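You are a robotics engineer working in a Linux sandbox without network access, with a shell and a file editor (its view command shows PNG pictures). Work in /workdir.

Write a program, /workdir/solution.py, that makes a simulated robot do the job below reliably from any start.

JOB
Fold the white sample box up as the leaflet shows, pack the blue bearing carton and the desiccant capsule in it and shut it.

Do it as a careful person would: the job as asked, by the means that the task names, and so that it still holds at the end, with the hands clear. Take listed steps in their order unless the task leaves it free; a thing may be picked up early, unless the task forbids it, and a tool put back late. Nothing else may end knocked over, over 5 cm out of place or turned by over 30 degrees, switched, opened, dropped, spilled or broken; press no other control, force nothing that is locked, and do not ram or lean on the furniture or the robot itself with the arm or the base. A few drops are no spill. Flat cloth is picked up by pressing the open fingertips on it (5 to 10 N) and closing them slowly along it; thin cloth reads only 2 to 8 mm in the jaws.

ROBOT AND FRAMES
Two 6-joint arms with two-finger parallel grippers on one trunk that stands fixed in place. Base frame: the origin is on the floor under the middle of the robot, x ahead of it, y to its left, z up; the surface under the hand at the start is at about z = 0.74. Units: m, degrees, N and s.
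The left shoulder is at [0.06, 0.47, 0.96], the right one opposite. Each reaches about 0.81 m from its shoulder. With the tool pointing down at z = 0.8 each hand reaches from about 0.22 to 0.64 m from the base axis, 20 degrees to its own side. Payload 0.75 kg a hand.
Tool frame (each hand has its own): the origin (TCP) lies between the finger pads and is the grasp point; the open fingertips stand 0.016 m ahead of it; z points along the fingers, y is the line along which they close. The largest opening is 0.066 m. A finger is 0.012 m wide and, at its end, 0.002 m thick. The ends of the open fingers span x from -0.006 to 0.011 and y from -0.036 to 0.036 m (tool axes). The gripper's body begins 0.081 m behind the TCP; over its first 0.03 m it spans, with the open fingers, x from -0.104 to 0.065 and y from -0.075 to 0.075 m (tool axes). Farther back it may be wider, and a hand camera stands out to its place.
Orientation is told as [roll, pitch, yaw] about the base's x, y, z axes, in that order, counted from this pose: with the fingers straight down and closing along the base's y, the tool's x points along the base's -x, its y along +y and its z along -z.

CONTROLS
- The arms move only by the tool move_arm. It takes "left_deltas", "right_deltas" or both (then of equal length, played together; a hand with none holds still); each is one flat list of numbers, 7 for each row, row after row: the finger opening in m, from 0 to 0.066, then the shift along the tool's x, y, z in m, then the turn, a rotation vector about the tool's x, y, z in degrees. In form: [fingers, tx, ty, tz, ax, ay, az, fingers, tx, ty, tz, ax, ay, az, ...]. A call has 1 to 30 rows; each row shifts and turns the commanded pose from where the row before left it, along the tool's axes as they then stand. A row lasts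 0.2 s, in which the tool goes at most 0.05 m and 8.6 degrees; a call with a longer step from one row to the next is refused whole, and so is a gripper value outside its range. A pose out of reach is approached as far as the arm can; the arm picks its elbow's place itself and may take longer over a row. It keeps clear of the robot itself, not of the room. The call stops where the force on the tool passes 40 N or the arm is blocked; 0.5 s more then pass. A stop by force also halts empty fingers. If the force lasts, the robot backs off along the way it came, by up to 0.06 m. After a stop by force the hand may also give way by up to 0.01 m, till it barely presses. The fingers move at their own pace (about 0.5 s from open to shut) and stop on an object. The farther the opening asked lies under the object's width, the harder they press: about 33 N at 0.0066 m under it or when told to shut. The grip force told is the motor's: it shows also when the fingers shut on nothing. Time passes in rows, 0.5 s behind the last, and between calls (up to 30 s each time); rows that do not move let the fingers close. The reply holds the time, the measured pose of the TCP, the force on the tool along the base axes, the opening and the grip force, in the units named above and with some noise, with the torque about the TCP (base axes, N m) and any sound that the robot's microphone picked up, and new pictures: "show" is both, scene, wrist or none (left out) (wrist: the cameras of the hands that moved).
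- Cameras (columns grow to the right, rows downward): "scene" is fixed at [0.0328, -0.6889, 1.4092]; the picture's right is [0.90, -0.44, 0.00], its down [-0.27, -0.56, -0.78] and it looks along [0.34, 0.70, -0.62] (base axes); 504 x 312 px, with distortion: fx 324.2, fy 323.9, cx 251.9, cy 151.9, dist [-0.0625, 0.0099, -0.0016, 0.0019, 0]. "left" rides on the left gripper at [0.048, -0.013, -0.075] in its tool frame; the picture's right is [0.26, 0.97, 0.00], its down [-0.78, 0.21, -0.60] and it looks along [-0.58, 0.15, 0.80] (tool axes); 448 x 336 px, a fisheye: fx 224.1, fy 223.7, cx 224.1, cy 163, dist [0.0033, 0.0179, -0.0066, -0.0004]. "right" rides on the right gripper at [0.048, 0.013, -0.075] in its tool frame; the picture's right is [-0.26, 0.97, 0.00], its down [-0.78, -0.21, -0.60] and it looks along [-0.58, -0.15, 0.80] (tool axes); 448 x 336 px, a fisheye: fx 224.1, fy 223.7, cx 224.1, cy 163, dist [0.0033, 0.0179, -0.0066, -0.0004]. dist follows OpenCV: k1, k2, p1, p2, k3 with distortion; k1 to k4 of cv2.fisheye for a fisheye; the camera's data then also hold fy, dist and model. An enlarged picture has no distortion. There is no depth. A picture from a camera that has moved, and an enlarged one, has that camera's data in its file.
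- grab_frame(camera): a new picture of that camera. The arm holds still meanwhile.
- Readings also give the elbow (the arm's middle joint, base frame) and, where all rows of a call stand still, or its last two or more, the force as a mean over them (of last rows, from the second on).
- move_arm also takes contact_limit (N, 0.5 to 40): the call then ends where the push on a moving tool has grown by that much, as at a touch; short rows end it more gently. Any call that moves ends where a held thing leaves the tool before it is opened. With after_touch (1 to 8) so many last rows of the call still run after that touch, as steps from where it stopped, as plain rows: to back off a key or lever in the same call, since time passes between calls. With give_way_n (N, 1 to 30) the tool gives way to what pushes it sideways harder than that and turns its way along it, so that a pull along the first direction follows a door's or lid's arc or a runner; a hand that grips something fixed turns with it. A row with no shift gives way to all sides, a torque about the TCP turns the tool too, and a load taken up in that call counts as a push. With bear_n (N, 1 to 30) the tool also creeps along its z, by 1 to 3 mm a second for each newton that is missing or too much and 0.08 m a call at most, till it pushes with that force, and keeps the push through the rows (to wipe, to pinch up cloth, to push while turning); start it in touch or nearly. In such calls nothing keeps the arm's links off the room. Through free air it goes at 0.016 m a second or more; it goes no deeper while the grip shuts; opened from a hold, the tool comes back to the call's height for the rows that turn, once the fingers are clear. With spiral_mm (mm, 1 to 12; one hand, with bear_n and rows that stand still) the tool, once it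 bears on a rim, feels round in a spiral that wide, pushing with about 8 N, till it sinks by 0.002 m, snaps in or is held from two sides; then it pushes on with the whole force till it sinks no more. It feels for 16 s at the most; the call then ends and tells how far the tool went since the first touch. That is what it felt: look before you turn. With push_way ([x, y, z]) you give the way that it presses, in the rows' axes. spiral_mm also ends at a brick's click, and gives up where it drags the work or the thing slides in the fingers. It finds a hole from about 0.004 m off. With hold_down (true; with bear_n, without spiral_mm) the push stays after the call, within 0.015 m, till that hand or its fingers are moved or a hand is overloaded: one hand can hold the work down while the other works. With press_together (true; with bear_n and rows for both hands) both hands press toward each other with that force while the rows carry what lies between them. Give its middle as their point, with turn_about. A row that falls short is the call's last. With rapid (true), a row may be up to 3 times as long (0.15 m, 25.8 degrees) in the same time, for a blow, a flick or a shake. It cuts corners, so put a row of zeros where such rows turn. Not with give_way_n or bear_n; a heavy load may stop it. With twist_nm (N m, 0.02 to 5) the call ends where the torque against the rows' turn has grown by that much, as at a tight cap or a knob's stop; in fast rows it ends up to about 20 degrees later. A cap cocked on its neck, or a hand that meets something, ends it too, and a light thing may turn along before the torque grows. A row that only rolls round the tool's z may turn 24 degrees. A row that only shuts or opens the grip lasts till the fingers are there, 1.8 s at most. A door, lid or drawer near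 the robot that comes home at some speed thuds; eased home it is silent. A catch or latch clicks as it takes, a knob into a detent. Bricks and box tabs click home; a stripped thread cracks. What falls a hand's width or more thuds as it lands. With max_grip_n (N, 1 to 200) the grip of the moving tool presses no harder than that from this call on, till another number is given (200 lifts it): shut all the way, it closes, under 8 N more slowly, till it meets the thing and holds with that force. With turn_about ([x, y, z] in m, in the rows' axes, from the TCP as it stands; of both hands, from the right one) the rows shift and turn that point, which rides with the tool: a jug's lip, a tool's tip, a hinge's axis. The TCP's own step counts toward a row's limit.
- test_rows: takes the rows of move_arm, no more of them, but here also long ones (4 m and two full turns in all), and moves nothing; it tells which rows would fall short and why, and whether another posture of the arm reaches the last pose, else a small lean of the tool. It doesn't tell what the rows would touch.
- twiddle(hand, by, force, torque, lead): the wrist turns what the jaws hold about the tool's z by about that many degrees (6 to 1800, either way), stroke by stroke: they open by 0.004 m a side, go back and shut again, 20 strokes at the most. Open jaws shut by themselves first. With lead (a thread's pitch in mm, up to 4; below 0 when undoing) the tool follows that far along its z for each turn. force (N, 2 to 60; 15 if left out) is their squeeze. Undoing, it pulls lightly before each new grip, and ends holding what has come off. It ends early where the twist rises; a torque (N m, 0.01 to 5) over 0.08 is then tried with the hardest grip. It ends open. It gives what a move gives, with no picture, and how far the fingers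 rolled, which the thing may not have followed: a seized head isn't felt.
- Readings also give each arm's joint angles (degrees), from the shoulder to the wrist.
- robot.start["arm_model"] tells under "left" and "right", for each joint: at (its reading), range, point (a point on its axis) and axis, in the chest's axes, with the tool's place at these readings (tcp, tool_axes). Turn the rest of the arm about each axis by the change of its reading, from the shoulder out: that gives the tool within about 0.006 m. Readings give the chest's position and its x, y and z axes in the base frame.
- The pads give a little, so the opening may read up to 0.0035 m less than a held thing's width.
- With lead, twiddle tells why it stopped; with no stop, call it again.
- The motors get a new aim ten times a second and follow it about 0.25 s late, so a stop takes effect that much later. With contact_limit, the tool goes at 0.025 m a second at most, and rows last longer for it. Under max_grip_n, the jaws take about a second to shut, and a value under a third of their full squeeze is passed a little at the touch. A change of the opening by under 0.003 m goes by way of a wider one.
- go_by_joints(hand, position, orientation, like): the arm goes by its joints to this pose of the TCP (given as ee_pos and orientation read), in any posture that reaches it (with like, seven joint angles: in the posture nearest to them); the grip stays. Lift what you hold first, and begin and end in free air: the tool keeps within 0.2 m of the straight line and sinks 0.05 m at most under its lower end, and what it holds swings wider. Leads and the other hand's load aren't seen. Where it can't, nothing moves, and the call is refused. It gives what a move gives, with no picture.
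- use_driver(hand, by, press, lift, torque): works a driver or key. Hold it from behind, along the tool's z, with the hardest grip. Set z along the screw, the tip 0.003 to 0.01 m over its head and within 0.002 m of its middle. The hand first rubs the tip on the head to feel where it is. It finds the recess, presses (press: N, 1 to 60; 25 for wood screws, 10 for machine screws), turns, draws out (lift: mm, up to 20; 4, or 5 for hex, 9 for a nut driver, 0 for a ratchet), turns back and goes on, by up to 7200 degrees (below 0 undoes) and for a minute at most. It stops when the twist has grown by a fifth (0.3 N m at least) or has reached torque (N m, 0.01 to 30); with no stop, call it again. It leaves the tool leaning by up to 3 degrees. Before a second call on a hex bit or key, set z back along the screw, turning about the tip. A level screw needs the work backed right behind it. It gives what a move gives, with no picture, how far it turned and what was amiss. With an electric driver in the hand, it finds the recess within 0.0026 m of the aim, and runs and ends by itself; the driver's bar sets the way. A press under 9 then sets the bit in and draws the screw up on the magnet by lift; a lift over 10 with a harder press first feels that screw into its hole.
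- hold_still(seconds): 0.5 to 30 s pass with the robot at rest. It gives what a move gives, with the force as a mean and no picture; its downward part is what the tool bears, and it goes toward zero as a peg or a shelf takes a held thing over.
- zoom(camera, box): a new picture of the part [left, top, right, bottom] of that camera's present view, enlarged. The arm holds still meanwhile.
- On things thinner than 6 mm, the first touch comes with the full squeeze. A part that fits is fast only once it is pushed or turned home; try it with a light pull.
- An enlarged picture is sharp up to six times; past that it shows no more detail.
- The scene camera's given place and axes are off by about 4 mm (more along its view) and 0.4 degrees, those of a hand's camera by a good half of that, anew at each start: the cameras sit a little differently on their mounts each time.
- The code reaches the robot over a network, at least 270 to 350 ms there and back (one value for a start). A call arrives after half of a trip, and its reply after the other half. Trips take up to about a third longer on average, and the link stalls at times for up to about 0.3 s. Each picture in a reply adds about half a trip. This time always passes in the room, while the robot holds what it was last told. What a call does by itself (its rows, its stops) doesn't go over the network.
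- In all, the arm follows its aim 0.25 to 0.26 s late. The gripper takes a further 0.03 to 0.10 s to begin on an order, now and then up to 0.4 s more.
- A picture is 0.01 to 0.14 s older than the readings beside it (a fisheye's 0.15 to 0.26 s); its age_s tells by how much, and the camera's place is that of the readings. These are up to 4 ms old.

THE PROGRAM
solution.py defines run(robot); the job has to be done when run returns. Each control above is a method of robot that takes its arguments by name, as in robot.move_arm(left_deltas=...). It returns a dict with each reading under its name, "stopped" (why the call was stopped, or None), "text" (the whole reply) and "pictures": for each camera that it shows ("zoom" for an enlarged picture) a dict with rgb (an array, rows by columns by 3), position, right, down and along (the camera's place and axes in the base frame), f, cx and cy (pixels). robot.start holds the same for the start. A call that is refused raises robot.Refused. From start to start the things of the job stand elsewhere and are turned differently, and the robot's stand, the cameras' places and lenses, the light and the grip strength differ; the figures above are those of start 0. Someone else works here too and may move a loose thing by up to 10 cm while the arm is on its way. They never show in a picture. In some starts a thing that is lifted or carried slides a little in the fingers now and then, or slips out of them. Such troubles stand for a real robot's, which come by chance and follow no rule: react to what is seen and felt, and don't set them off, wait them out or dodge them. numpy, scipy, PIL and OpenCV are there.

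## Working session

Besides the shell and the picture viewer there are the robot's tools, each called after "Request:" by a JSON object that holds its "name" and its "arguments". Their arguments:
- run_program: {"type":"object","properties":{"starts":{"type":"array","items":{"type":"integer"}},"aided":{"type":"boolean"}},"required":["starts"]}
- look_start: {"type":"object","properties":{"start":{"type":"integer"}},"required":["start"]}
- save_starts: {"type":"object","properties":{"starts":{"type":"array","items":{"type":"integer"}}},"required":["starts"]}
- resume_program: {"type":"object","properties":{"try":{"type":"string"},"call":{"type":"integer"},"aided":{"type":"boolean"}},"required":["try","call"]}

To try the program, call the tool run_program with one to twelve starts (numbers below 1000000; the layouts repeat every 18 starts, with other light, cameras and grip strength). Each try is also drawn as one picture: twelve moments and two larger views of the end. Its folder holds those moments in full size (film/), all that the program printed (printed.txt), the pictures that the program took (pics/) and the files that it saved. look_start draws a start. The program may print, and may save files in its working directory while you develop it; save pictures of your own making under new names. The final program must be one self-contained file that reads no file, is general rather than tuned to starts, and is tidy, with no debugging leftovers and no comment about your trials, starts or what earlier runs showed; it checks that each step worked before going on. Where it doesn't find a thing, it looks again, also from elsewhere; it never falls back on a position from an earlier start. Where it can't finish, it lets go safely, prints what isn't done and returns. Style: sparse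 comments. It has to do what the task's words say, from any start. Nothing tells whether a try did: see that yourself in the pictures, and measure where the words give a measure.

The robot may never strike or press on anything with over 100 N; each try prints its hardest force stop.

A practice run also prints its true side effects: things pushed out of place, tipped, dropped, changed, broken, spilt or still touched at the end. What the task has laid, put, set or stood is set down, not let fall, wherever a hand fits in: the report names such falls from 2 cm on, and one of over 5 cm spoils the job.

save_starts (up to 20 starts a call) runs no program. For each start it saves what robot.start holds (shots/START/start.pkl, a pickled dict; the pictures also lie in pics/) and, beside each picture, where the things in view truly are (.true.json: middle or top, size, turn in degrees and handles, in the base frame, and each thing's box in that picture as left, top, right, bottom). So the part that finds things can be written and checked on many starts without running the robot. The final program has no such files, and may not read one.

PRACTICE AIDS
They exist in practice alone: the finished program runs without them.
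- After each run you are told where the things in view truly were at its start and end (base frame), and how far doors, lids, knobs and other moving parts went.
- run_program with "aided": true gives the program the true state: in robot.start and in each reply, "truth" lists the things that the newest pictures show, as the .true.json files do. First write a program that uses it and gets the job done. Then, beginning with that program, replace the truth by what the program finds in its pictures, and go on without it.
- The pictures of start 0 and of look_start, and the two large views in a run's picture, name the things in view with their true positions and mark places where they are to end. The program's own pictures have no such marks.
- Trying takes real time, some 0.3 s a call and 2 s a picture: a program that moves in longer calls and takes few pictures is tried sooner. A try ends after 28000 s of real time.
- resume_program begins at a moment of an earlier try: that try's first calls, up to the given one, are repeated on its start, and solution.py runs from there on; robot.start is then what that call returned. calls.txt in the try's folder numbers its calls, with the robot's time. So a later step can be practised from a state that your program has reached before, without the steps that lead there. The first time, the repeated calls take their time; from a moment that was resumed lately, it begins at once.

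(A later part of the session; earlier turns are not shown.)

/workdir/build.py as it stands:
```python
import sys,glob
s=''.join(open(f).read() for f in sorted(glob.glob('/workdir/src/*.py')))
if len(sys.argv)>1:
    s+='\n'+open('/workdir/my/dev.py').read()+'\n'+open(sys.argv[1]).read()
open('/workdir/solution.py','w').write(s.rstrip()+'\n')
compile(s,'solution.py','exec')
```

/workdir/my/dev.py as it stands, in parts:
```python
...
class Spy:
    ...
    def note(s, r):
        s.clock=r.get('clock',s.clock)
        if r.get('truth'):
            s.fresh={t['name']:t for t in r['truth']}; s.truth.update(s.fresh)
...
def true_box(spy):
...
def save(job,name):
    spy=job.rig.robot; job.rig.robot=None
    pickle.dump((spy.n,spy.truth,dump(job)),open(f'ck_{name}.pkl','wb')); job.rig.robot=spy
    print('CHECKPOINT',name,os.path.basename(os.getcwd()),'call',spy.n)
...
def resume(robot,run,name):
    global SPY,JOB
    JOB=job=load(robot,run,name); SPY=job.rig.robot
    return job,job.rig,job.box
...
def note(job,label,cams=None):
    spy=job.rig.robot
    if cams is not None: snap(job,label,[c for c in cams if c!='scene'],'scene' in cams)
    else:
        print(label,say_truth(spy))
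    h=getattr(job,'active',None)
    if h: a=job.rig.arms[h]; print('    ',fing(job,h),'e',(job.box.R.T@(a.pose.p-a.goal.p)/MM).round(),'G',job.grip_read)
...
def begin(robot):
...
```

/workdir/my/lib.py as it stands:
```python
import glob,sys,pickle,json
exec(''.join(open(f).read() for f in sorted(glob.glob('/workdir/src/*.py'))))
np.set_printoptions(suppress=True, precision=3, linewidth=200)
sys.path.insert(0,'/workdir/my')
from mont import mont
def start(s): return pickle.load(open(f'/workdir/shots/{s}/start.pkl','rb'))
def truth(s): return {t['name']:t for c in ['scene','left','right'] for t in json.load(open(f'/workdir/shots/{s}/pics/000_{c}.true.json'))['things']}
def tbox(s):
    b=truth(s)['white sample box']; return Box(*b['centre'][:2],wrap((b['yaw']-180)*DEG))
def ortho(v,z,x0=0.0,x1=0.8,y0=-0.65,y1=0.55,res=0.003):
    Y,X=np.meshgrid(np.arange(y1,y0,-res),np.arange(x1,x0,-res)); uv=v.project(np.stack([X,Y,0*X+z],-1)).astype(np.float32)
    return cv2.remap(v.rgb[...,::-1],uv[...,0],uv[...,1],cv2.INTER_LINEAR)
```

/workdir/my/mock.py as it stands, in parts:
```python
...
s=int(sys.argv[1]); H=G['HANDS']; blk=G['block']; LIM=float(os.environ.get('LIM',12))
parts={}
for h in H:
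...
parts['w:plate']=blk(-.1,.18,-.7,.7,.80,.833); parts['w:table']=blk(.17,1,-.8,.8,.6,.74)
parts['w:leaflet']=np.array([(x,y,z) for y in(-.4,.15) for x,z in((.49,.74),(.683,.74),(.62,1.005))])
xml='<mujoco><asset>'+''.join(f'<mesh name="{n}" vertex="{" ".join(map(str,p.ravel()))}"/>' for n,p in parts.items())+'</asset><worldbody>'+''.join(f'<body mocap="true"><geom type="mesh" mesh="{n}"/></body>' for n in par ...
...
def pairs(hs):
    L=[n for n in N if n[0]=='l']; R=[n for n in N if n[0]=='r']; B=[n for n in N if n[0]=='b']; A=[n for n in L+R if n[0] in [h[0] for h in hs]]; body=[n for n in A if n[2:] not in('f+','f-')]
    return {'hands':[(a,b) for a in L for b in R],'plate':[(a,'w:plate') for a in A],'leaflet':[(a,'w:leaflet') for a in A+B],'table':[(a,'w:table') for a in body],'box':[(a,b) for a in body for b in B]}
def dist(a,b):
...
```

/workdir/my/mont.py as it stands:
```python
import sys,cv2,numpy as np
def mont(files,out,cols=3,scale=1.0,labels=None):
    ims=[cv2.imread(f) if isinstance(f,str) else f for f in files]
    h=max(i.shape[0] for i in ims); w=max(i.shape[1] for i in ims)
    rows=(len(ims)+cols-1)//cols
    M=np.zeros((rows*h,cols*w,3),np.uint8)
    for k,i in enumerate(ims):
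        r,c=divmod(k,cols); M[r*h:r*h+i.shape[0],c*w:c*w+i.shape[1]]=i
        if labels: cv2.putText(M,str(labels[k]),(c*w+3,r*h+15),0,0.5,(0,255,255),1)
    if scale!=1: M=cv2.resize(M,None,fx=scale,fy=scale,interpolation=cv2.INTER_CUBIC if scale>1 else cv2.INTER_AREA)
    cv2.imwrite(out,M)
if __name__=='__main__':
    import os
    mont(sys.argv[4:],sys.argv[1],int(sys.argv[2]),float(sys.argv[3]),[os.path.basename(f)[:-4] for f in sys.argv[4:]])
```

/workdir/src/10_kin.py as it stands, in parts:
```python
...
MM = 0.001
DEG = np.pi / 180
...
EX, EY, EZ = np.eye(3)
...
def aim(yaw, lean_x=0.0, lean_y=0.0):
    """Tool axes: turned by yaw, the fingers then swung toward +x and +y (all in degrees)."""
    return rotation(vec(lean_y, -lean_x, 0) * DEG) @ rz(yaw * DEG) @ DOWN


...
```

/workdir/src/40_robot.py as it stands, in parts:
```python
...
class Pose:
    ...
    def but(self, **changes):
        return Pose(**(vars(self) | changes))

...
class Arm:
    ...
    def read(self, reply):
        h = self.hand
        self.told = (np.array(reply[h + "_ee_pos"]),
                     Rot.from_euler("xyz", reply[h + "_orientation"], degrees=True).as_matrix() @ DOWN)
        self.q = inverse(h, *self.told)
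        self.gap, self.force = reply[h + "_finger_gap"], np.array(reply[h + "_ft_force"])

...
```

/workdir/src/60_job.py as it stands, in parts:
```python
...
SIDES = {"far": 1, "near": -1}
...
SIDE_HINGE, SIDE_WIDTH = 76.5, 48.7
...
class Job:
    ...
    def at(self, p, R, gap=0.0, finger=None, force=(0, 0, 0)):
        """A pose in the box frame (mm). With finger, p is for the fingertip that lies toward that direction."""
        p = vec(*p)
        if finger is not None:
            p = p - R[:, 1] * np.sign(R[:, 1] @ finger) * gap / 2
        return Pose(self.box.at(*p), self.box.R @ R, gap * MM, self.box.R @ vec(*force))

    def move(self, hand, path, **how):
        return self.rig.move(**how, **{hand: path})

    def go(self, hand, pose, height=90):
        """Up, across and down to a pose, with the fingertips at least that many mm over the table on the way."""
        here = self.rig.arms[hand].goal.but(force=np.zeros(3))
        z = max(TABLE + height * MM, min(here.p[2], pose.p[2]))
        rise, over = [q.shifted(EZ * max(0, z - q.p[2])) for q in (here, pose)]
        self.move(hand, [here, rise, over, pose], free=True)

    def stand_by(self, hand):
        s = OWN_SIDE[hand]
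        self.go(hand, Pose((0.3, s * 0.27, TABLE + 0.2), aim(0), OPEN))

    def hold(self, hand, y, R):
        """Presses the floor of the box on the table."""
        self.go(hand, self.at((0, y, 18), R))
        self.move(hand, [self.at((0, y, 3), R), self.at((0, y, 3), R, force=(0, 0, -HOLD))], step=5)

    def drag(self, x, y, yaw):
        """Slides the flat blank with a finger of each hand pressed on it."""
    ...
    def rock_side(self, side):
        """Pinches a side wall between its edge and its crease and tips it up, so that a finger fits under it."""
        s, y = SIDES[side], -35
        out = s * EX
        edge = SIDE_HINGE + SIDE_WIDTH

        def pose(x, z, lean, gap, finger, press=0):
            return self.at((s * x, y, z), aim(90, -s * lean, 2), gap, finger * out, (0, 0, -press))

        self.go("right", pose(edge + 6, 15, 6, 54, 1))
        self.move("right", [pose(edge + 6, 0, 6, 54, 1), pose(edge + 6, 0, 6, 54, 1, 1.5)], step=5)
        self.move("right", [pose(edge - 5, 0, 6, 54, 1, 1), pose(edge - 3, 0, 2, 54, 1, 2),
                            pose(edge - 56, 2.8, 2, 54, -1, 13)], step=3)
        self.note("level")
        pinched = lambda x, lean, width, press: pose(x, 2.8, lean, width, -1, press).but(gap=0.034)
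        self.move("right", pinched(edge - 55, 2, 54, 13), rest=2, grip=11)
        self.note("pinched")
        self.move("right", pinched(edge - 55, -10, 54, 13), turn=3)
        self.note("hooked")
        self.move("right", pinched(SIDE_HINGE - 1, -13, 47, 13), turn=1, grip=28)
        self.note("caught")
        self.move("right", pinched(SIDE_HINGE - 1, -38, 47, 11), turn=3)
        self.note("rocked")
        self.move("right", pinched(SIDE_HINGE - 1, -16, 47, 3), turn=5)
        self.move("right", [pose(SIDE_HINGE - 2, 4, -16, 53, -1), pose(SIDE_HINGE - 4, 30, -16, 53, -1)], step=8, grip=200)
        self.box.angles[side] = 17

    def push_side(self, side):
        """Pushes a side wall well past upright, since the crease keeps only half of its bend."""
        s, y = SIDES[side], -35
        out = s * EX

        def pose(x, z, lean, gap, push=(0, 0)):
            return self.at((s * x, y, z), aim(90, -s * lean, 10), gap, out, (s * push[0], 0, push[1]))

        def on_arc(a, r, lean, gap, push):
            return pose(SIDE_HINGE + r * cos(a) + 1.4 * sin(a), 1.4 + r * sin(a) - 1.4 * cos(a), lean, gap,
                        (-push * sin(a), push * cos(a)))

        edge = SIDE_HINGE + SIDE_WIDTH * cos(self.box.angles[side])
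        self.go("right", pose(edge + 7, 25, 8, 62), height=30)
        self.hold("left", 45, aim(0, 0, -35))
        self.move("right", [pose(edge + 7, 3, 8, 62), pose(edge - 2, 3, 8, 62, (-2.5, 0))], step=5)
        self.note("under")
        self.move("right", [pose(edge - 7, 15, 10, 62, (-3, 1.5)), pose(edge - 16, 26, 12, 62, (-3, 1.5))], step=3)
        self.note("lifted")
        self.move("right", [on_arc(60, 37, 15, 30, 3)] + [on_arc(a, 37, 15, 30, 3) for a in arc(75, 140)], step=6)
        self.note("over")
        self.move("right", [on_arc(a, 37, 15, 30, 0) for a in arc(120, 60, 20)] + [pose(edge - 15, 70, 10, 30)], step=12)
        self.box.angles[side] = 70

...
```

View /workdir/my/sheet.png

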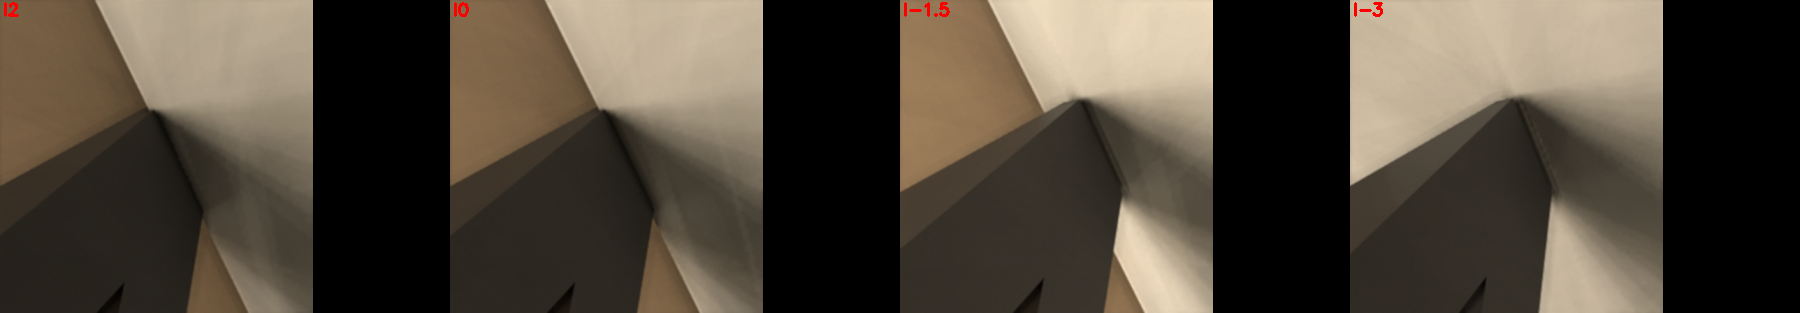

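```bash
cd /workdir; python3 - <<'E'
s=open('src/60_job.py').read()
a=s.index('        def pose(x, z, lean, gap, finger, press=0):'); b=s.index('        self.box.angles[side] = 17')
s=s[:a]+'''        def pose(x, z, lean, gap, finger, press=0, push=0):
            return self.at((s * x, y, z), aim(90, -s * lean, 6), gap, finger * out, (-s * push, 0, -press))

        self.go("right", pose(edge + 6, 15, 6, 54, 1))
        self.hold("left", 45, aim(0, 0, -35))
        self.move("right", [pose(edge + 6, 0, 6, 54, 1), pose(edge + 6, 0, 6, 54, 1, 1.5)], step=5)
        self.move("right", [pose(edge - 1, 0, 6, 54, 1, 1, 2.5), pose(edge - 1, 0, 2, 54, 1, 2, 2.5),
                            pose(edge - 55, 2.8, 2, 54, -1, 13, 5)], step=3)
        self.note("level")
        pinched = lambda x, lean, width, press, push: pose(x, 2.8, lean, width, -1, press, push).but(gap=0.034)
        self.move("right", pinched(edge - 55, 2, 54, 13, 5), rest=2, grip=16)
        self.note("pinched")
        self.move("right", pinched(edge - 55, -10, 54, 13, 5), turn=3)
        self.note("hooked")
        self.move("right", pinched(SIDE_HINGE - 1, -13, 47, 13, 3), turn=1, grip=28)
        self.note("caught")
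        self.move("right", pinched(SIDE_HINGE - 1, -38, 47, 11, 0), turn=3)
        self.note("rocked")
        self.move("right", pinched(SIDE_HINGE - 1, -16, 47, 3, 0), turn=5)
        self.move("right", [pose(SIDE_HINGE - 2, 4, -16, 53, -1), pose(SIDE_HINGE - 4, 30, -16, 53, -1)], step=8, grip=200)
'''+s[b:]
s=s.replace('''        self.hold("left", 45, aim(0, 0, -35))
        self.move("right", [pose(edge + 7, 3''','''        self.move("right", [pose(edge + 7, 3''')
open('src/60_job.py','w').write(s)
E
cat > my/e2.py <<'E'
def experiment(robot):
    job,rig,box=resume(robot,'023','drag')
    job.rock_side('far'); job.note('free',['right']); job.look()
    save(job,'rock')
    if box.angles['far']<8: return
    job.push_side('far'); job.note('done',['scene']); job.look()
    save(job,'far')
E
python3 build.py my/e2.py; python3 my/mock.py 3
```

```text
  ! _mv:845<go:632<rock_side:667 leaflet=-11(r:rail w:leaflet)
  ! _mv:845<go:632<hold:640<rock_side:668 leaflet=0(b:far back ear w:leaflet)
  ! _mv:845<hold:641<rock_side:668 leaflet=0(b:far back ear w:leaflet)
  ! _mv:845<rock_side:669 leaflet=-18(r:rail w:leaflet) joint=7(right q2)
  ! _mv:845<rock_side:670 joint=8(right q2) leaflet=-16(r:rail w:leaflet)
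  ! _mv:845<rock_side:674 leaflet=-4(r:rail w:leaflet)
  ! _mv:845<rock_side:676 leaflet=0(b:far back ear w:leaflet)
  ! _mv:845<rock_side:678 leaflet=0(b:far back ear w:leaflet)
  ! _mv:845<rock_side:680 leaflet=0(b:far back ear w:leaflet) hands=-27(l:rail r:bracket)
  ! _mv:845<rock_side:682 hands=-27(l:rail r:bracket) leaflet=0(b:far back ear w:leaflet)
  ! _mv:845<rock_side:683 leaflet=0(b:far back ear w:leaflet)
CHECKPOINT rock mock call 41
  ! _mv:845<go:632<push_side:699 leaflet=-7(r:rail w:leaflet)
  ! _mv:845<push_side:700 leaflet=-16(r:rail w:leaflet)
  ! _mv:845<push_side:702 leaflet=-7(r:rail w:leaflet)
  ! _mv:845<push_side:704 leaflet=-1(r:rail w:leaflet)
  ! _mv:845<push_side:706 leaflet=-1(r:rail w:leaflet)
CHECKPOINT far mock call 46
clock 40
```

Request:
{"name": "resume_program", "arguments": {"try": "023_start3", "call": 30, "aided": true}}

```text
start 3: the program ran to its end; ended at 96 s after 12 calls; force stops 0; side effects: sample box is still touched; picture: runs/026_start3/film.png
truly, at the start (base frame, m): white sample box middle [0.365, -0.04, 0.741], turned -171.0 degrees; blue bearing carton middle [0.42, 0.308, 0.75], turned -102.0 degrees; white sample box inside top [0.365, -0.042, 0.743], turned -171.0 degrees; desiccant capsule middle [0.245, 0.352, 0.75], turned 86.0 degrees; white sample box right side middle [0.265, -0.056, 0.741], turned to -0.0 degrees (shut 90.0, open 0.0); white sample box front wall middle [0.347, 0.065, 0.741], turned to -0.0 degrees (shut 90.0, open 0.0); white sample box left side middle [0.464, -0.023, 0.741], turned to -0.0 degrees (shut 90.0, open 0.0); white sample box wall top middle [0.343, 0.092, 0.741], turned to -0.0 degrees (shut 90.0, open 0.0); white sample box back wall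 middle [0.382, -0.145, 0.741], turned to -0.0 degrees (shut 90.0, open 0.0); white sample box right front ear middle [0.247, 0.05, 0.741], turned to -0.0 degrees (shut 90.0, open 0.0); white sample box right back ear middle [0.282, -0.161, 0.741], turned to 0.0 degrees (shut 90.0, open 0.0); white sample box inner wall middle [0.338, 0.12, 0.741], turned to 0.0 degrees (shut 90.0, open 0.0); white sample box left front ear middle [0.447, 0.083, 0.741], turned to -0.0 degrees (shut 90.0, open 0.0); white sample box left back ear middle [0.482, -0.128, 0.741], turned to 0.0 degrees (shut 90.0, open 0.0); white sample box lid middle [0.399, -0.244, 0.741], turned to 0.0 degrees (shut 90.0, open 0.0); white sample box right lid wing middle [0.309, -0.262, 0.741], turned to 0.0 degrees (shut 90.0, open 0.0)
truly, at the end (base frame, m): white sample box middle [0.347, -0.054, 0.741], turned -180.0 degrees; blue bearing carton middle [0.42, 0.308, 0.75], turned -102.0 degrees; white sample box inside top [0.347, -0.056, 0.743], turned -180.0 degrees; desiccant capsule middle [0.245, 0.352, 0.75], turned 86.0 degrees; white sample box left side middle [0.448, -0.053, 0.743], turned to 3.2 degrees (shut 90.0, open 0.0); white sample box front wall middle [0.346, 0.052, 0.742], turned to 0.3 degrees (shut 90.0, open 0.0); white sample box wall top middle [0.346, 0.08, 0.742], turned to 0.4 degrees (shut 90.0, open 0.0); white sample box left back ear middle [0.448, -0.159, 0.743], turned to 0.1 degrees (shut 90.0, open 0.0); white sample box inner wall middle [0.345, 0.108, 0.742], turned to -0.0 degrees (shut 90.0, open 0.0); white sample box left front ear middle [0.447, 0.054, 0.743], turned to 0.1 degrees (shut 90.0, open 0.0); white sample box right side middle [0.245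, -0.055, 0.742], turned to 0.1 degrees (shut 90.0, open 0.0); white sample box right front ear middle [0.245, 0.053, 0.742], turned to 0.0 degrees (shut 90.0, open 0.0); white sample box back wall middle [0.347, -0.16, 0.741], turned to 0.1 degrees (shut 90.0, open 0.0); white sample box right back ear middle [0.246, -0.16, 0.742], turned to 0.1 degrees (shut 90.0, open 0.0); white sample box left lid wing middle [0.439, -0.264, 0.742], turned to 0.1 degrees (shut 90.0, open 0.0); white sample box lid middle [0.348, -0.261, 0.742], turned to -0.1 degrees (shut 90.0, open 0.0)
truly, parts that move: white sample box right side turns from 90 (shut) to 0 (open) degrees: -0 at the start, -0 to 0.1 on the way, 0.1 at the end; white sample box front wall turns from 90 (shut) to 0 (open) degrees: -0 at the start, -0 to 0.3 on the way, 0.3 at the end; white sample box left side turns from 90 (shut) to 0 (open) degrees: -0 at the start, -0 to 15 on the way, 3.2 at the end; white sample box wall top turns from 90 (shut) to 0 (open) degrees: -0 at the start, -0 to 0.4 on the way, 0.4 at the end; white sample box back wall turns from 90 (shut) to 0 (open) degrees: -0 at the start, -0 to 0.1 on the way, 0.1 at the end; white sample box right front ear turns from 90 (shut) to 0 (open) degrees: -0 at the start, -0 to -0 on the way, 0 at the end; white sample box right back ear turns from 90 (shut) to 0 (open) degrees: 0 at the start, 0 to 0.1 on the way, 0.1 at the end; white sample box inner wall turns from 90 (shut) to 0 (open) degrees: 0 at the start, 0 to 0 on the way, -0 at the end
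level [35|78s] box 0.350 -0.053 z0.741 1.7 tilt0 
     r+[ 66.8 -38.1   2.9] -[122.8 -38.4   0. ] lean[-2.9  5.7] g56.1 F[ 4. -4.  9.] e [-2. -3. -0.] G 5.1
pinched [36|85s] box 0.348 -0.053 z0.741 1.1 tilt0 
     r+[ 69.6 -39.3   2.5] -[120.8 -39.9  -0. ] lean[-2.8  5.5] g51.3 F[18.  5. 10.] e [-2. -5. -1.] G 14.4
hooked [37|87s] box 0.347 -0.053 z0.741 0.6 tilt0 far=12
     r+[ 72.2 -40.    3.3] -[118.7 -41.5  10.1] lean[8.5 6.1] g47.0 F[18.  6.  9.] e [-1. -6. -1.] G 14.0
caught [38|89s] box 0.347 -0.054 z0.741 0.5 tilt0 far=15
     r+[ 77.9 -41.    4.8] -[117.2 -42.7  12.9] lean[11.7  6. ] g40.1 F[15.  5. 13.] e [-1. -7.  1.] G 15.8
rocked [39|91s] box 0.347 -0.054 z0.741 0.5 tilt0 
     r+[ 91.2 -50.8   5.3] -[118.2 -58.4  24.7] lean[36.6  4.1] g34.1 F[14.  3.  6.] e [ 11. -19.  -2.] G 0.1
free [42|95s] box 0.347 -0.054 z0.741 0.5 tilt0 far=3
     r+[ 70.7 -34.5  25.9] -[121.6 -35.2  40.2] lean[15.6  5.9] g52.9 F[ 9. 10. -8.] e [-2.  1. -4.] G 0.0
CHECKPOINT rock 026_start3 call 42
```

```bash
cd /workdir; python3 - <<'E'
s=open('src/60_job.py').read()
a=s.index('        def pose(x, z, lean, gap, finger, press=0, push=0):'); b=s.index('        self.box.angles[side] = 17')
s=s[:a]+'''        def pose(x, z, lean, gap, finger, press=0, push=0):
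            return self.at((s * x, y, z), aim(90, -s * lean, 2), gap, finger * out, (-s * push, 0, -press))

        self.go("right", pose(edge + 6, 15, 6, 54, 1))
        self.move("right", [pose(edge + 6, 0, 6, 54, 1), pose(edge + 6, 0, 6, 54, 1, 1.5)], step=5)
        self.move("right", [pose(edge - 5, 0, 6, 54, 1, 1), pose(edge - 3, 0, 2, 54, 1, 2),
                            pose(edge - 56, 2.8, 2, 54, -1, 14, 2)], step=3)
        self.note("level")
        pinched = lambda x, lean, width, press, push: pose(x, 2.8, lean, width, -1, press, push).but(gap=0.034)
        self.move("right", pinched(edge - 56, 2, 54, 14, 2), rest=2, grip=17)
        self.note("pinched")
        self.move("right", pinched(edge - 56, -10, 53, 14, 2), turn=3)
        self.note("hooked")
        self.move("right", pinched(SIDE_HINGE - 5, -24, 47, 14, 1), turn=3)
        self.note("caught")
        self.move("right", pinched(SIDE_HINGE - 5, -38, 47, 13, 0), turn=3)
        self.note("rocked")
        self.move("right", pinched(SIDE_HINGE - 5, -16, 47, 3, 0), turn=5)
        self.move("right", [pose(SIDE_HINGE - 6, 4, -16, 53, -1), pose(SIDE_HINGE - 8, 30, -16, 53, -1)], step=8, grip=200)
'''+s[b:]
s=s.replace('''        self.move("right", [pose(edge + 7, 3''','''        self.hold("left", 45, aim(0, 0, -35))
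        self.move("right", [pose(edge + 7, 3''')
open('src/60_job.py','w').write(s)
m=open('my/mock.py').read()
m=m.replace("for a in A+B],'table'","for a in A],'table'").replace("((.49,.74),(.683,.74),(.62,1.005))","((LX,.74),(LX+.193,.74),(LX+.13,1.005))").replace("parts={}","parts={}; LX=float(os.environ.get('LX',.52))")
open('my/mock.py','w').write(m)
E
python3 build.py my/e2.py
```

```text
(no output)
```

Request:
{"name": "resume_program", "arguments": {"try": "023_start3", "call": 30, "aided": true}}

```text
start 3: the program ran to its end; ended at 89 s after 10 calls; force stops 0; side effects: none; picture: runs/027_start3/film.png
truly, at the start (base frame, m): white sample box middle [0.365, -0.04, 0.741], turned -171.0 degrees; blue bearing carton middle [0.42, 0.308, 0.75], turned -102.0 degrees; white sample box inside top [0.365, -0.042, 0.743], turned -171.0 degrees; desiccant capsule middle [0.245, 0.352, 0.75], turned 86.0 degrees; white sample box right side middle [0.265, -0.056, 0.741], turned to -0.0 degrees (shut 90.0, open 0.0); white sample box front wall middle [0.347, 0.065, 0.741], turned to -0.0 degrees (shut 90.0, open 0.0); white sample box left side middle [0.464, -0.023, 0.741], turned to -0.0 degrees (shut 90.0, open 0.0); white sample box wall top middle [0.343, 0.092, 0.741], turned to -0.0 degrees (shut 90.0, open 0.0); white sample box back wall middle [0.382, -0.145, 0.741], turned to -0.0 degrees (shut 90.0, open 0.0); white sample box right front ear middle [0.247, 0.05, 0.741], turned to -0.0 degrees (shut 90.0, open 0.0); white sample box right back ear middle [0.282, -0.161, 0.741], turned to 0.0 degrees (shut 90.0, open 0.0); white sample box inner wall middle [0.338, 0.12, 0.741], turned to 0.0 degrees (shut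 90.0, open 0.0); white sample box left front ear middle [0.447, 0.083, 0.741], turned to -0.0 degrees (shut 90.0, open 0.0); white sample box left back ear middle [0.482, -0.128, 0.741], turned to 0.0 degrees (shut 90.0, open 0.0); white sample box lid middle [0.399, -0.244, 0.741], turned to 0.0 degrees (shut 90.0, open 0.0); white sample box right lid wing middle [0.309, -0.262, 0.741], turned to 0.0 degrees (shut 90.0, open 0.0)
truly, at the end (base frame, m): white sample box middle [0.339, -0.051, 0.741], turned -177.0 degrees; blue bearing carton middle [0.42, 0.308, 0.75], turned -102.0 degrees; white sample box inside top [0.339, -0.052, 0.743], turned -177.0 degrees; desiccant capsule middle [0.245, 0.352, 0.75], turned 86.0 degrees; white sample box left side middle [0.44, -0.046, 0.742], turned to 0.0 degrees (shut 90.0, open 0.0); white sample box left back ear middle [0.445, -0.151, 0.742], turned to 0.5 degrees (shut 90.0, open 0.0); white sample box back wall middle [0.344, -0.157, 0.741], turned to 0.0 degrees (shut 90.0, open 0.0); white sample box left front ear middle [0.434, 0.062, 0.742], turned to 0.3 degrees (shut 90.0, open 0.0); white sample box front wall middle [0.334, 0.056, 0.742], turned to 0.3 degrees (shut 90.0, open 0.0); white sample box left lid wing middle [0.44, -0.256, 0.742], turned to 0.1 degrees (shut 90.0, open 0.0); white sample box wall top middle [0.332, 0.083, 0.742], turned to 0.3 degrees (shut 90.0, open 0.0); white sample box lid middle [0.349, -0.258, 0.741], turned to -0.0 degrees (shut 90.0, open 0.0); white sample box right side middle [0.238, -0.056, 0.742], turned to 0.0 degrees (shut 90.0, open 0.0); white sample box right back ear middle [0.243, -0.161, 0.742], turned to 0.0 degrees (shut 90.0, open 0.0); white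 sample box inner wall middle [0.331, 0.111, 0.742], turned to -0.0 degrees (shut 90.0, open 0.0); white sample box right front ear middle [0.233, 0.052, 0.742], turned to 0.2 degrees (shut 90.0, open 0.0)
truly, parts that move: white sample box right side turns from 90 (shut) to 0 (open) degrees: -0 at the start, -0 to -0 on the way, 0 at the end; white sample box front wall turns from 90 (shut) to 0 (open) degrees: -0 at the start, -0 to 0.5 on the way, 0.3 at the end; white sample box left side turns from 90 (shut) to 0 (open) degrees: -0 at the start, -0 to 1.1 on the way, 0 at the end; white sample box wall top turns from 90 (shut) to 0 (open) degrees: -0 at the start, -0 to 0.4 on the way, 0.3 at the end; white sample box back wall turns from 90 (shut) to 0 (open) degrees: -0 at the start, -0 to 0.2 on the way, 0 at the end; white sample box right front ear turns from 90 (shut) to 0 (open) degrees: -0 at the start, -0 to 0.2 on the way, 0.2 at the end; white sample box right back ear turns from 90 (shut) to 0 (open) degrees: 0 at the start, 0 to 0 on the way, 0 at the end; white sample box inner wall turns from 90 (shut) to 0 (open) degrees: 0 at the start, 0 to 0 on the way, -0 at the end
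level [33|72s] box 0.349 -0.052 z0.741 2.9 tilt0 
     r+[ 68.8 -37.1   2.3] -[122.6 -37.1   0.4] lean[-2.1  1.6] g53.8 F[ 2. -0. 12.] e [-0. -2. -1.] G 0.0
pinched [34|79s] box 0.345 -0.053 z0.741 3.4 tilt0 far=1
     r+[ 75.9 -37.4   2.5] -[118.5 -37.4   1. ] lean[-2.1  1.7] g42.7 F[ 4.  1. 11.] e [ 1. -2. -0.] G 13.4
hooked [35|81s] box 0.340 -0.053 z0.741 2.5 tilt0 
     r+[ 72.  -38.4   2.7] -[104.4 -39.    7.3] lean[8.2 1.8] g32.8 F[10.  4. 13.] e [-7. -4. -2.] G 0.1
caught [36|83s] box 0.340 -0.053 z0.741 2.5 tilt0 
     r+[ 72.2 -38.4   3.2] -[101.9 -39.7  15.1] lean[21.8  1.8] g32.0 F[10.  7. 12.] e [-6. -4. -3.] G 0.0
rocked [37|85s] box 0.340 -0.053 z0.741 2.5 tilt0 
     r+[ 72.1 -38.2   3.9] -[ 97.7 -40.   22.5] lean[36.   1.6] g31.7 F[ 6.  7. 10.] e [-5. -4. -4.] G 0.1
free [40|88s] box 0.339 -0.051 z0.741 2.9 tilt0 
     r+[ 65.8 -37.4  23. ] -[116.3 -37.7  36.7] lean[15.2  1.5] g52.3 F[ 4.  3. -8.] e [-3. -2. -7.] G 0.0
CHECKPOINT rock 027_start3 call 40
```

```bash
cd /workdir; python3 - <<'E'
s=open('src/60_job.py').read()
a=s.index('        self.move("right", pinched(edge - 56, 2, 54, 14, 2), rest=2, grip=17)'); b=s.index('        self.move("right", pinched(SIDE_HINGE - 5, -16')
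s=s[:a]+'''        self.move("right", pinched(edge - 56, 1.5, 54, 15, 3), rest=2, grip=11.5)
        self.note("pinched")
        self.move("right", pinched(edge - 59, -11, 54, 15, 3), turn=3)
        self.note("hooked")
        self.move("right", pinched(SIDE_HINGE - 5, -22, 47, 15, 1), turn=2, grip=20)
        self.note("caught")
        self.move("right", pinched(SIDE_HINGE - 5, -38, 47, 14, 0), turn=3)
        self.note("rocked")
'''+s[b:]
open('src/60_job.py','w').write(s)
E
python3 build.py my/e2.py
```

```text
(no output)
```

Request:
{"name": "resume_program", "arguments": {"try": "023_start3", "call": 30, "aided": true}}

```text
start 3: the program ran to its end; ended at 84 s after 10 calls; force stops 0; side effects: none; picture: runs/028_start3/film.png
truly, at the start (base frame, m): white sample box middle [0.365, -0.04, 0.741], turned -171.0 degrees; blue bearing carton middle [0.42, 0.308, 0.75], turned -102.0 degrees; white sample box inside top [0.365, -0.042, 0.743], turned -171.0 degrees; desiccant capsule middle [0.245, 0.352, 0.75], turned 86.0 degrees; white sample box right side middle [0.265, -0.056, 0.741], turned to -0.0 degrees (shut 90.0, open 0.0); white sample box front wall middle [0.347, 0.065, 0.741], turned to -0.0 degrees (shut 90.0, open 0.0); white sample box left side middle [0.464, -0.023, 0.741], turned to -0.0 degrees (shut 90.0, open 0.0); white sample box wall top middle [0.343, 0.092, 0.741], turned to -0.0 degrees (shut 90.0, open 0.0); white sample box back wall middle [0.382, -0.145, 0.741], turned to -0.0 degrees (shut 90.0, open 0.0); white sample box right front ear middle [0.247, 0.05, 0.741], turned to -0.0 degrees (shut 90.0, open 0.0); white sample box right back ear middle [0.282, -0.161, 0.741], turned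 to 0.0 degrees (shut 90.0, open 0.0); white sample box inner wall middle [0.338, 0.12, 0.741], turned to 0.0 degrees (shut 90.0, open 0.0); white sample box left front ear middle [0.447, 0.083, 0.741], turned to -0.0 degrees (shut 90.0, open 0.0); white sample box left back ear middle [0.482, -0.128, 0.741], turned to 0.0 degrees (shut 90.0, open 0.0); white sample box lid middle [0.399, -0.244, 0.741], turned to 0.0 degrees (shut 90.0, open 0.0); white sample box right lid wing middle [0.309, -0.262, 0.741], turned to 0.0 degrees (shut 90.0, open 0.0)
truly, at the end (base frame, m): white sample box middle [0.344, -0.049, 0.741], turned -177.0 degrees; blue bearing carton middle [0.42, 0.308, 0.75], turned -102.0 degrees; white sample box inside top [0.344, -0.051, 0.743], turned -177.0 degrees; desiccant capsule middle [0.245, 0.352, 0.75], turned 86.0 degrees; white sample box left side middle [0.445, -0.044, 0.742], turned to 0.3 degrees (shut 90.0, open 0.0); white sample box left back ear middle [0.45, -0.15, 0.742], turned to 0.2 degrees (shut 90.0, open 0.0); white sample box back wall middle [0.349, -0.156, 0.741], turned to 0.0 degrees (shut 90.0, open 0.0); white sample box left front ear middle [0.439, 0.063, 0.742], turned to 0.0 degrees (shut 90.0, open 0.0); white sample box front wall middle [0.338, 0.057, 0.742], turned to 0.2 degrees (shut 90.0, open 0.0); white sample box left lid wing middle [0.446, -0.255, 0.742], turned to 0.1 degrees (shut 90.0, open 0.0); white sample box lid middle [0.355, -0.256, 0.741], turned to -0.0 degrees (shut 90.0, open 0.0); white sample box wall top middle [0.336, 0.085, 0.742], turned to 0.4 degrees (shut 90.0, open 0.0); white sample box right side middle [0.243, -0.055, 0.742], turned to 0.0 degrees (shut 90.0, open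 0.0); white sample box right back ear middle [0.248, -0.16, 0.742], turned to 0.0 degrees (shut 90.0, open 0.0); white sample box inner wall middle [0.335, 0.112, 0.742], turned to -0.0 degrees (shut 90.0, open 0.0); white sample box right front ear middle [0.237, 0.052, 0.742], turned to 0.0 degrees (shut 90.0, open 0.0)
truly, parts that move: white sample box right side turns from 90 (shut) to 0 (open) degrees: -0 at the start, -0 to -0 on the way, 0 at the end; white sample box front wall turns from 90 (shut) to 0 (open) degrees: -0 at the start, -0 to 0.3 on the way, 0.2 at the end; white sample box left side turns from 90 (shut) to 0 (open) degrees: -0 at the start, -0 to 12.8 on the way, 0.3 at the end; white sample box wall top turns from 90 (shut) to 0 (open) degrees: -0 at the start, -0 to 0.4 on the way, 0.4 at the end; white sample box back wall turns from 90 (shut) to 0 (open) degrees: -0 at the start, -0 to 0.2 on the way, 0 at the end; white sample box right front ear turns from 90 (shut) to 0 (open) degrees: -0 at the start, -0 to -0 on the way, 0 at the end; white sample box right back ear turns from 90 (shut) to 0 (open) degrees: 0 at the start, 0 to 0 on the way, 0 at the end; white sample box inner wall turns from 90 (shut) to 0 (open) degrees: 0 at the start, 0 to 0 on the way, -0 at the end
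level [33|72s] box 0.349 -0.052 z0.741 2.9 tilt0 
     r+[ 69.1 -37.3   2.4] -[123.  -37.6   0.2] lean[-2.3  1.7] g53.9 F[ 5.  2. 11.] e [-0. -2. -1.] G 0.1
pinched [34|74s] box 0.348 -0.052 z0.741 2.9 tilt0 
     r+[ 68.1 -37.8   2.3] -[121.6 -38.    0.4] lean[-2.1  1.7] g53.6 F[16.  8. 13.] e [-1. -3. -1.] G 10.6
hooked [35|76s] box 0.342 -0.052 z0.741 2.3 tilt0 far=13
     r+[ 61.3 -38.5   2.7] -[113.7 -39.7  11. ] lean[9.  2.3] g53.1 F[14.  5. 14.] e [-5. -4. -1.] G 9.7
caught [36|78s] box 0.340 -0.052 z0.741 2.3 tilt0 
     r+[ 65.4 -37.9   3. ] -[ 96.7 -38.8  14.1] lean[19.5  1.6] g33.2 F[ 2.  2. 19.] e [-12.  -3.  -3.] G 0.0
rocked [37|80s] box 0.340 -0.052 z0.741 2.3 tilt0 
     r+[ 65.6 -37.4   3.7] -[ 92.1 -38.8  22.6] lean[35.6  1.7] g32.6 F[-2.  1. 16.] e [-11.  -3.  -4.] G 0.1
free [40|83s] box 0.344 -0.049 z0.741 2.9 tilt0 
     r+[ 65.3 -36.9  23.1] -[116.3 -37.1  37.1] lean[15.3  1.6] g52.9 F[ 6.  5. -7.] e [-3. -2. -7.] G 0.1
CHECKPOINT rock 028_start3 call 40
```

```bash
cd /workdir; python3 - <<'E'
s=open('src/60_job.py').read()
a=s.index('        self.move("right", pinched(SIDE_HINGE - 5, -22, 47, 15, 1), turn=2, grip=20)'); b=s.index('        self.box.angles[side] = 17')
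s=s[:a]+'''        self.move("right", pinched(edge - 58, -12, 50, 15, 3), rest=3, grip=20)
        self.note("caught")
        self.move("right", pinched(edge - 57, -25, 47, 15, 2.5), turn=3)
        self.note("half")
        self.move("right", pinched(edge - 57, -38, 47, 14, 1.5), turn=3)
        self.note("rocked")
        self.move("right", pinched(edge - 60, -16, 47, 3, 0), turn=5)
        self.move("right", [pose(edge - 62, 4, -16, 53, -1), pose(edge - 64, 30, -16, 53, -1)], step=8, grip=200)
'''+s[b:]
open('src/60_job.py','w').write(s)
E
python3 build.py my/e2.py
```

```text
(no output)
```

Request:
{"name": "resume_program", "arguments": {"try": "023_start3", "call": 30, "aided": true}}

```text
start 3: the program ran to its end; ended at 85 s after 11 calls; force stops 0; side effects: none; picture: runs/029_start3/film.png
truly, at the start (base frame, m): white sample box middle [0.365, -0.04, 0.741], turned -171.0 degrees; blue bearing carton middle [0.42, 0.308, 0.75], turned -102.0 degrees; white sample box inside top [0.365, -0.042, 0.743], turned -171.0 degrees; desiccant capsule middle [0.245, 0.352, 0.75], turned 86.0 degrees; white sample box right side middle [0.265, -0.056, 0.741], turned to -0.0 degrees (shut 90.0, open 0.0); white sample box front wall middle [0.347, 0.065, 0.741], turned to -0.0 degrees (shut 90.0, open 0.0); white sample box left side middle [0.464, -0.023, 0.741], turned to -0.0 degrees (shut 90.0, open 0.0); white sample box wall top middle [0.343, 0.092, 0.741], turned to -0.0 degrees (shut 90.0, open 0.0); white sample box back wall middle [0.382, -0.145, 0.741], turned to -0.0 degrees (shut 90.0, open 0.0); white sample box right front ear middle [0.247, 0.05, 0.741], turned to -0.0 degrees (shut 90.0, open 0.0); white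 sample box right back ear middle [0.282, -0.161, 0.741], turned to 0.0 degrees (shut 90.0, open 0.0); white sample box inner wall middle [0.338, 0.12, 0.741], turned to 0.0 degrees (shut 90.0, open 0.0); white sample box left front ear middle [0.447, 0.083, 0.741], turned to -0.0 degrees (shut 90.0, open 0.0); white sample box left back ear middle [0.482, -0.128, 0.741], turned to 0.0 degrees (shut 90.0, open 0.0); white sample box lid middle [0.399, -0.244, 0.741], turned to 0.0 degrees (shut 90.0, open 0.0); white sample box right lid wing middle [0.309, -0.262, 0.741], turned to 0.0 degrees (shut 90.0, open 0.0)
truly, at the end (base frame, m): white sample box middle [0.344, -0.049, 0.742], turned -177.0 degrees; blue bearing carton middle [0.42, 0.308, 0.75], turned -102.0 degrees; white sample box inside top [0.344, -0.051, 0.743], turned -177.0 degrees; desiccant capsule middle [0.245, 0.352, 0.75], turned 86.0 degrees; white sample box left side middle [0.445, -0.044, 0.742], turned to 0.5 degrees (shut 90.0, open 0.0); white sample box left back ear middle [0.449, -0.15, 0.742], turned to 0.1 degrees (shut 90.0, open 0.0); white sample box back wall middle [0.349, -0.155, 0.742], turned to -0.0 degrees (shut 90.0, open 0.0); white sample box left front ear middle [0.439, 0.063, 0.742], turned to 0.0 degrees (shut 90.0, open 0.0); white sample box front wall middle [0.338, 0.057, 0.742], turned to 0.4 degrees (shut 90.0, open 0.0); white sample box left lid wing middle [0.444, -0.255, 0.742], turned to 0.1 degrees (shut 90.0, open 0.0); white sample box wall top middle [0.337, 0.085, 0.742], turned to 0.4 degrees (shut 90.0, open 0.0); white sample box lid middle [0.353, -0.256, 0.741], turned to 0.0 degrees (shut 90.0, open 0.0); white sample box right side middle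 [0.242, -0.054, 0.742], turned to 0.0 degrees (shut 90.0, open 0.0); white sample box right back ear middle [0.248, -0.16, 0.742], turned to 0.1 degrees (shut 90.0, open 0.0); white sample box inner wall middle [0.336, 0.112, 0.742], turned to -0.0 degrees (shut 90.0, open 0.0); white sample box right front ear middle [0.237, 0.053, 0.742], turned to 0.0 degrees (shut 90.0, open 0.0)
truly, parts that move: white sample box right side turns from 90 (shut) to 0 (open) degrees: -0 at the start, -0 to -0 on the way, 0 at the end; white sample box front wall turns from 90 (shut) to 0 (open) degrees: -0 at the start, -0 to 0.4 on the way, 0.4 at the end; white sample box left side turns from 90 (shut) to 0 (open) degrees: -0 at the start, -0 to 0.5 on the way, 0.5 at the end; white sample box wall top turns from 90 (shut) to 0 (open) degrees: -0 at the start, -0 to 0.4 on the way, 0.4 at the end; white sample box back wall turns from 90 (shut) to 0 (open) degrees: -0 at the start, -0 to 0.2 on the way, -0 at the end; white sample box right front ear turns from 90 (shut) to 0 (open) degrees: -0 at the start, -0 to -0 on the way, 0 at the end; white sample box right back ear turns from 90 (shut) to 0 (open) degrees: 0 at the start, 0 to 0.1 on the way, 0.1 at the end; white sample box inner wall turns from 90 (shut) to 0 (open) degrees: 0 at the start, 0 to 0 on the way, -0 at the end
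level [33|72s] box 0.349 -0.052 z0.741 2.9 tilt0 
     r+[ 68.8 -37.1   2.3] -[122.6 -37.1   0.4] lean[-2.1  1.6] g53.8 F[ 2. -0. 12.] e [-0. -2. -1.] G 0.0
pinched [34|74s] box 0.349 -0.052 z0.741 2.9 tilt0 
     r+[ 68.4 -37.3   2.3] -[122.1 -37.5   0.4] lean[-2.   1.7] g53.7 F[16.  8. 14.] e [-1. -2. -1.] G 9.6
hooked [35|76s] box 0.343 -0.052 z0.741 2.3 tilt0 
     r+[ 62.9 -37.1   2.8] -[ 97.5 -37.8   7.9] lean[8.4 1.8] g34.9 F[ 3. -2. 18.] e [-13.  -2.  -3.] G 0.0
caught [36|78s] box 0.343 -0.051 z0.741 2.3 tilt0 
     r+[ 62.9 -37.    2.6] -[ 95.8 -37.6   8. ] lean[9.4 1.5] g33.4 F[ 8.  2. 17.] e [-12.  -2.  -3.] G 0.1
half [37|79s] box 0.343 -0.051 z0.741 2.3 tilt0 
     r+[ 62.8 -37.1   3.3] -[ 93.1 -38.2  15.6] lean[22.3  1.8] g32.7 F[ 6.  3. 18.] e [-12.  -2.  -3.] G 0.1
rocked [38|81s] box 0.343 -0.051 z0.741 2.3 tilt0 
     r+[ 63.1 -36.5   3.6] -[ 89.7 -38.2  22.4] lean[35.3  1.7] g32.7 F[ 2.  1. 16.] e [-10.  -2.  -4.] G 0.1
free [41|85s] box 0.344 -0.049 z0.742 2.9 tilt0 
     r+[ 61.3 -35.8  26.4] -[112.1 -36.2  41.2] lean[16.2  2. ] g52.9 F[11. 11. -6.] e [ 0. -1. -4.] G 0.0
CHECKPOINT rock 029_start3 call 41
```

```bash
cd /workdir; cat > my/t.py <<'E'
exec(open('/workdir/my/lib.py').read())
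for s in range(18):
    T=truth(s); b=tbox(s); L=[t for n,t in T.items() if 'box' not in n and 'carton' not in n and 'capsule' not in n]
    print(s,round(b.x,3),round(b.y,3),round(b.yaw/DEG),[(t['name'],t.get('centre'),t.get('size'),t.get('yaw')) for t in L])
print(truth(3)['white sample box']); print(truth(3)['white sample box lid'])
E
python3 my/t.py; cat my/leaf.py
```

```text
0 0.343 -0.057 -14 []
1 0.351 -0.089 8 []
2 0.443 -0.219 31 []
3 0.365 -0.04 9 []
4 0.359 -0.254 -28 []
5 0.361 -0.112 -30 []
6 0.322 -0.153 -24 [('leaflet', [0.622, -0.083, 0.873], [0.42, 0.193, 0.265], -83.0)]
7 0.332 -0.121 -11 []
8 0.344 -0.081 -4 []
9 0.366 -0.135 -20 []
10 0.42 -0.074 0 []
11 0.308 -0.089 -31 [('leaflet', [0.589, -0.087, 0.873], [0.42, 0.193, 0.265], -91.0)]
12 0.367 -0.054 -31 []
13 0.436 -0.171 -34 []
14 0.38 -0.131 -30 []
15 0.328 -0.04 -37 []
16 0.397 -0.188 -16 []
17 0.396 0.01 15 []
{'name': 'white sample box', 'centre': [0.365, -0.04, 0.741], 'size': [0.153, 0.163, 0.003], 'yaw': -171.0, 'tilt': 0, 'foot_top_z': [0.74, 0.743], 'box': [136, -4, 286, 126]}
{'name': 'white sample box lid', 'centre': [0.399, -0.244, 0.741], 'moves': 'turns', 'axis': [-0.99, -0.16, 0.0], 'pivot': [0.386, -0.169, 0.741], 'now': 0.0, 'shut_open': [90.0, 0.0], 'box': [57, 55, 169, 161]}
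import pickle,numpy as np,cv2
Z=pickle.load(open('runs/004_start7/z.pkl','rb'))
F=2400
W,H=1700,1600
x0,y0=-1250,-950
M=np.zeros((H,W,3),np.uint8)
for p in Z:
    s=F/p['f']
    A=np.array([[s,0,-p['cx']*s-x0],[0,s,-p['cy']*s-y0]])
    w=cv2.warpAffine(p['rgb'][...,::-1],A,(W,H),flags=cv2.INTER_CUBIC)
    m=np.zeros(p['rgb'].shape[:2],np.uint8); m[8:-8,8:-8]=1
    m=cv2.warpAffine(m,A,(W,H),flags=cv2.INTER_NEAREST)
    M[m>0]=w[m>0]
cv2.imwrite('my/a.png',M)
cv2.imwrite('my/a.png',M[100:1250,50:1200])
```

```bash
cd /workdir; cat > my/e2.py <<'E'
def trial(job,side,grip=11.5,press=15,push=3,ly=2,inward=3,yaw=0,lean0=1.5,gap=54,y=-35):
    s=SIDES[side]; out=s*EX; edge=125.2; spy=job.rig.robot; job.look(); a0=job.box.angles[side]
    def pose(x, z, lean, gap, finger, press=0, push=0): return job.at((s * x, y, z), aim(90+yaw, -s * lean, ly), gap, finger * out, (-s * push, 0, -press))
    job.go("right", pose(edge + 6, 15, 6, gap, 1),height=20)
    job.move("right", [pose(edge + 6, 0, 6, gap, 1), pose(edge + 6, 0, 6, gap, 1, 1.5),pose(edge - 5, 0, 6, gap, 1, 1), pose(edge - 3, 0, 2, gap, 1, 2), pose(edge - gap-2, 2.8, 2, gap, -1, press-1, 2)], step=3,grip=200)
    pinched = lambda x, lean: pose(x, 2.8, lean, gap, -1, press, push).but(gap=0.034)
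    job.move("right", pinched(edge - gap-2, lean0), rest=2, grip=grip); r=[]
    for k,l in enumerate((-3,-7)):
        job.move("right", pinched(edge - gap-2-inward*(k+1)/2, l), turn=3); r.append(f"{true_box(spy).angles[side]:.1f} g{job.rig.right.gap/MM:.1f} G{job.grip_read:.0f}")
    job.move("right", [pose(edge-gap-5,2.8,1,gap,-1,3).but(gap=.034),pose(edge-gap-5,2.8,1,gap+6,-1,0),pose(edge-gap-5,20,1,gap+6,-1,0)], turn=4,step=8,grip=200)
    return f"{a0:.1f}> "+' | '.join(r)
def experiment(robot):
    job,rig,box=begin(robot)
    job.drag(0.382,-0.05,0); job.stand_by('left'); save(job,'drag')
    for k in ({},{},{},dict(ly=0),dict(ly=5),dict(yaw=6),dict(press=20,grip=15),dict(gap=62)):
        print(k,*[trial(job,side,**k) for side in SIDES],sep='   ')
E
python3 build.py my/e2.py; LIM=5 LX=.55 python3 my/mock.py 3 | tail -12 | cut -c1-150
```

```text
                       ~~~~~^^^^^^^^^^^^^^^^^^^^^
  File "/workdir/solution.py", line 625, in move
    return self.rig.move(**how, **{hand: path})
           ~~~~~~~~~~~~~^^^^^^^^^^^^^^^^^^^^^^^
  File "/workdir/solution.py", line 570, in move
    rows[h] += [self.arms[h].row(a.toward(b, (i + 1) / n)) for i in range(n)]
                ~~~~~~~~~~~~~~~~^^^^^^^^^^^^^^^^^^^^^^^^^^
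  File "/workdir/solution.py", line 531, in row
    raise Trouble(f"the {self.hand} hand cannot reach {pose.p.round(3)}")
<run_path>.Trouble: the right hand cannot reach [ 0.486 -0.085  0.76 ]

clock 135
```

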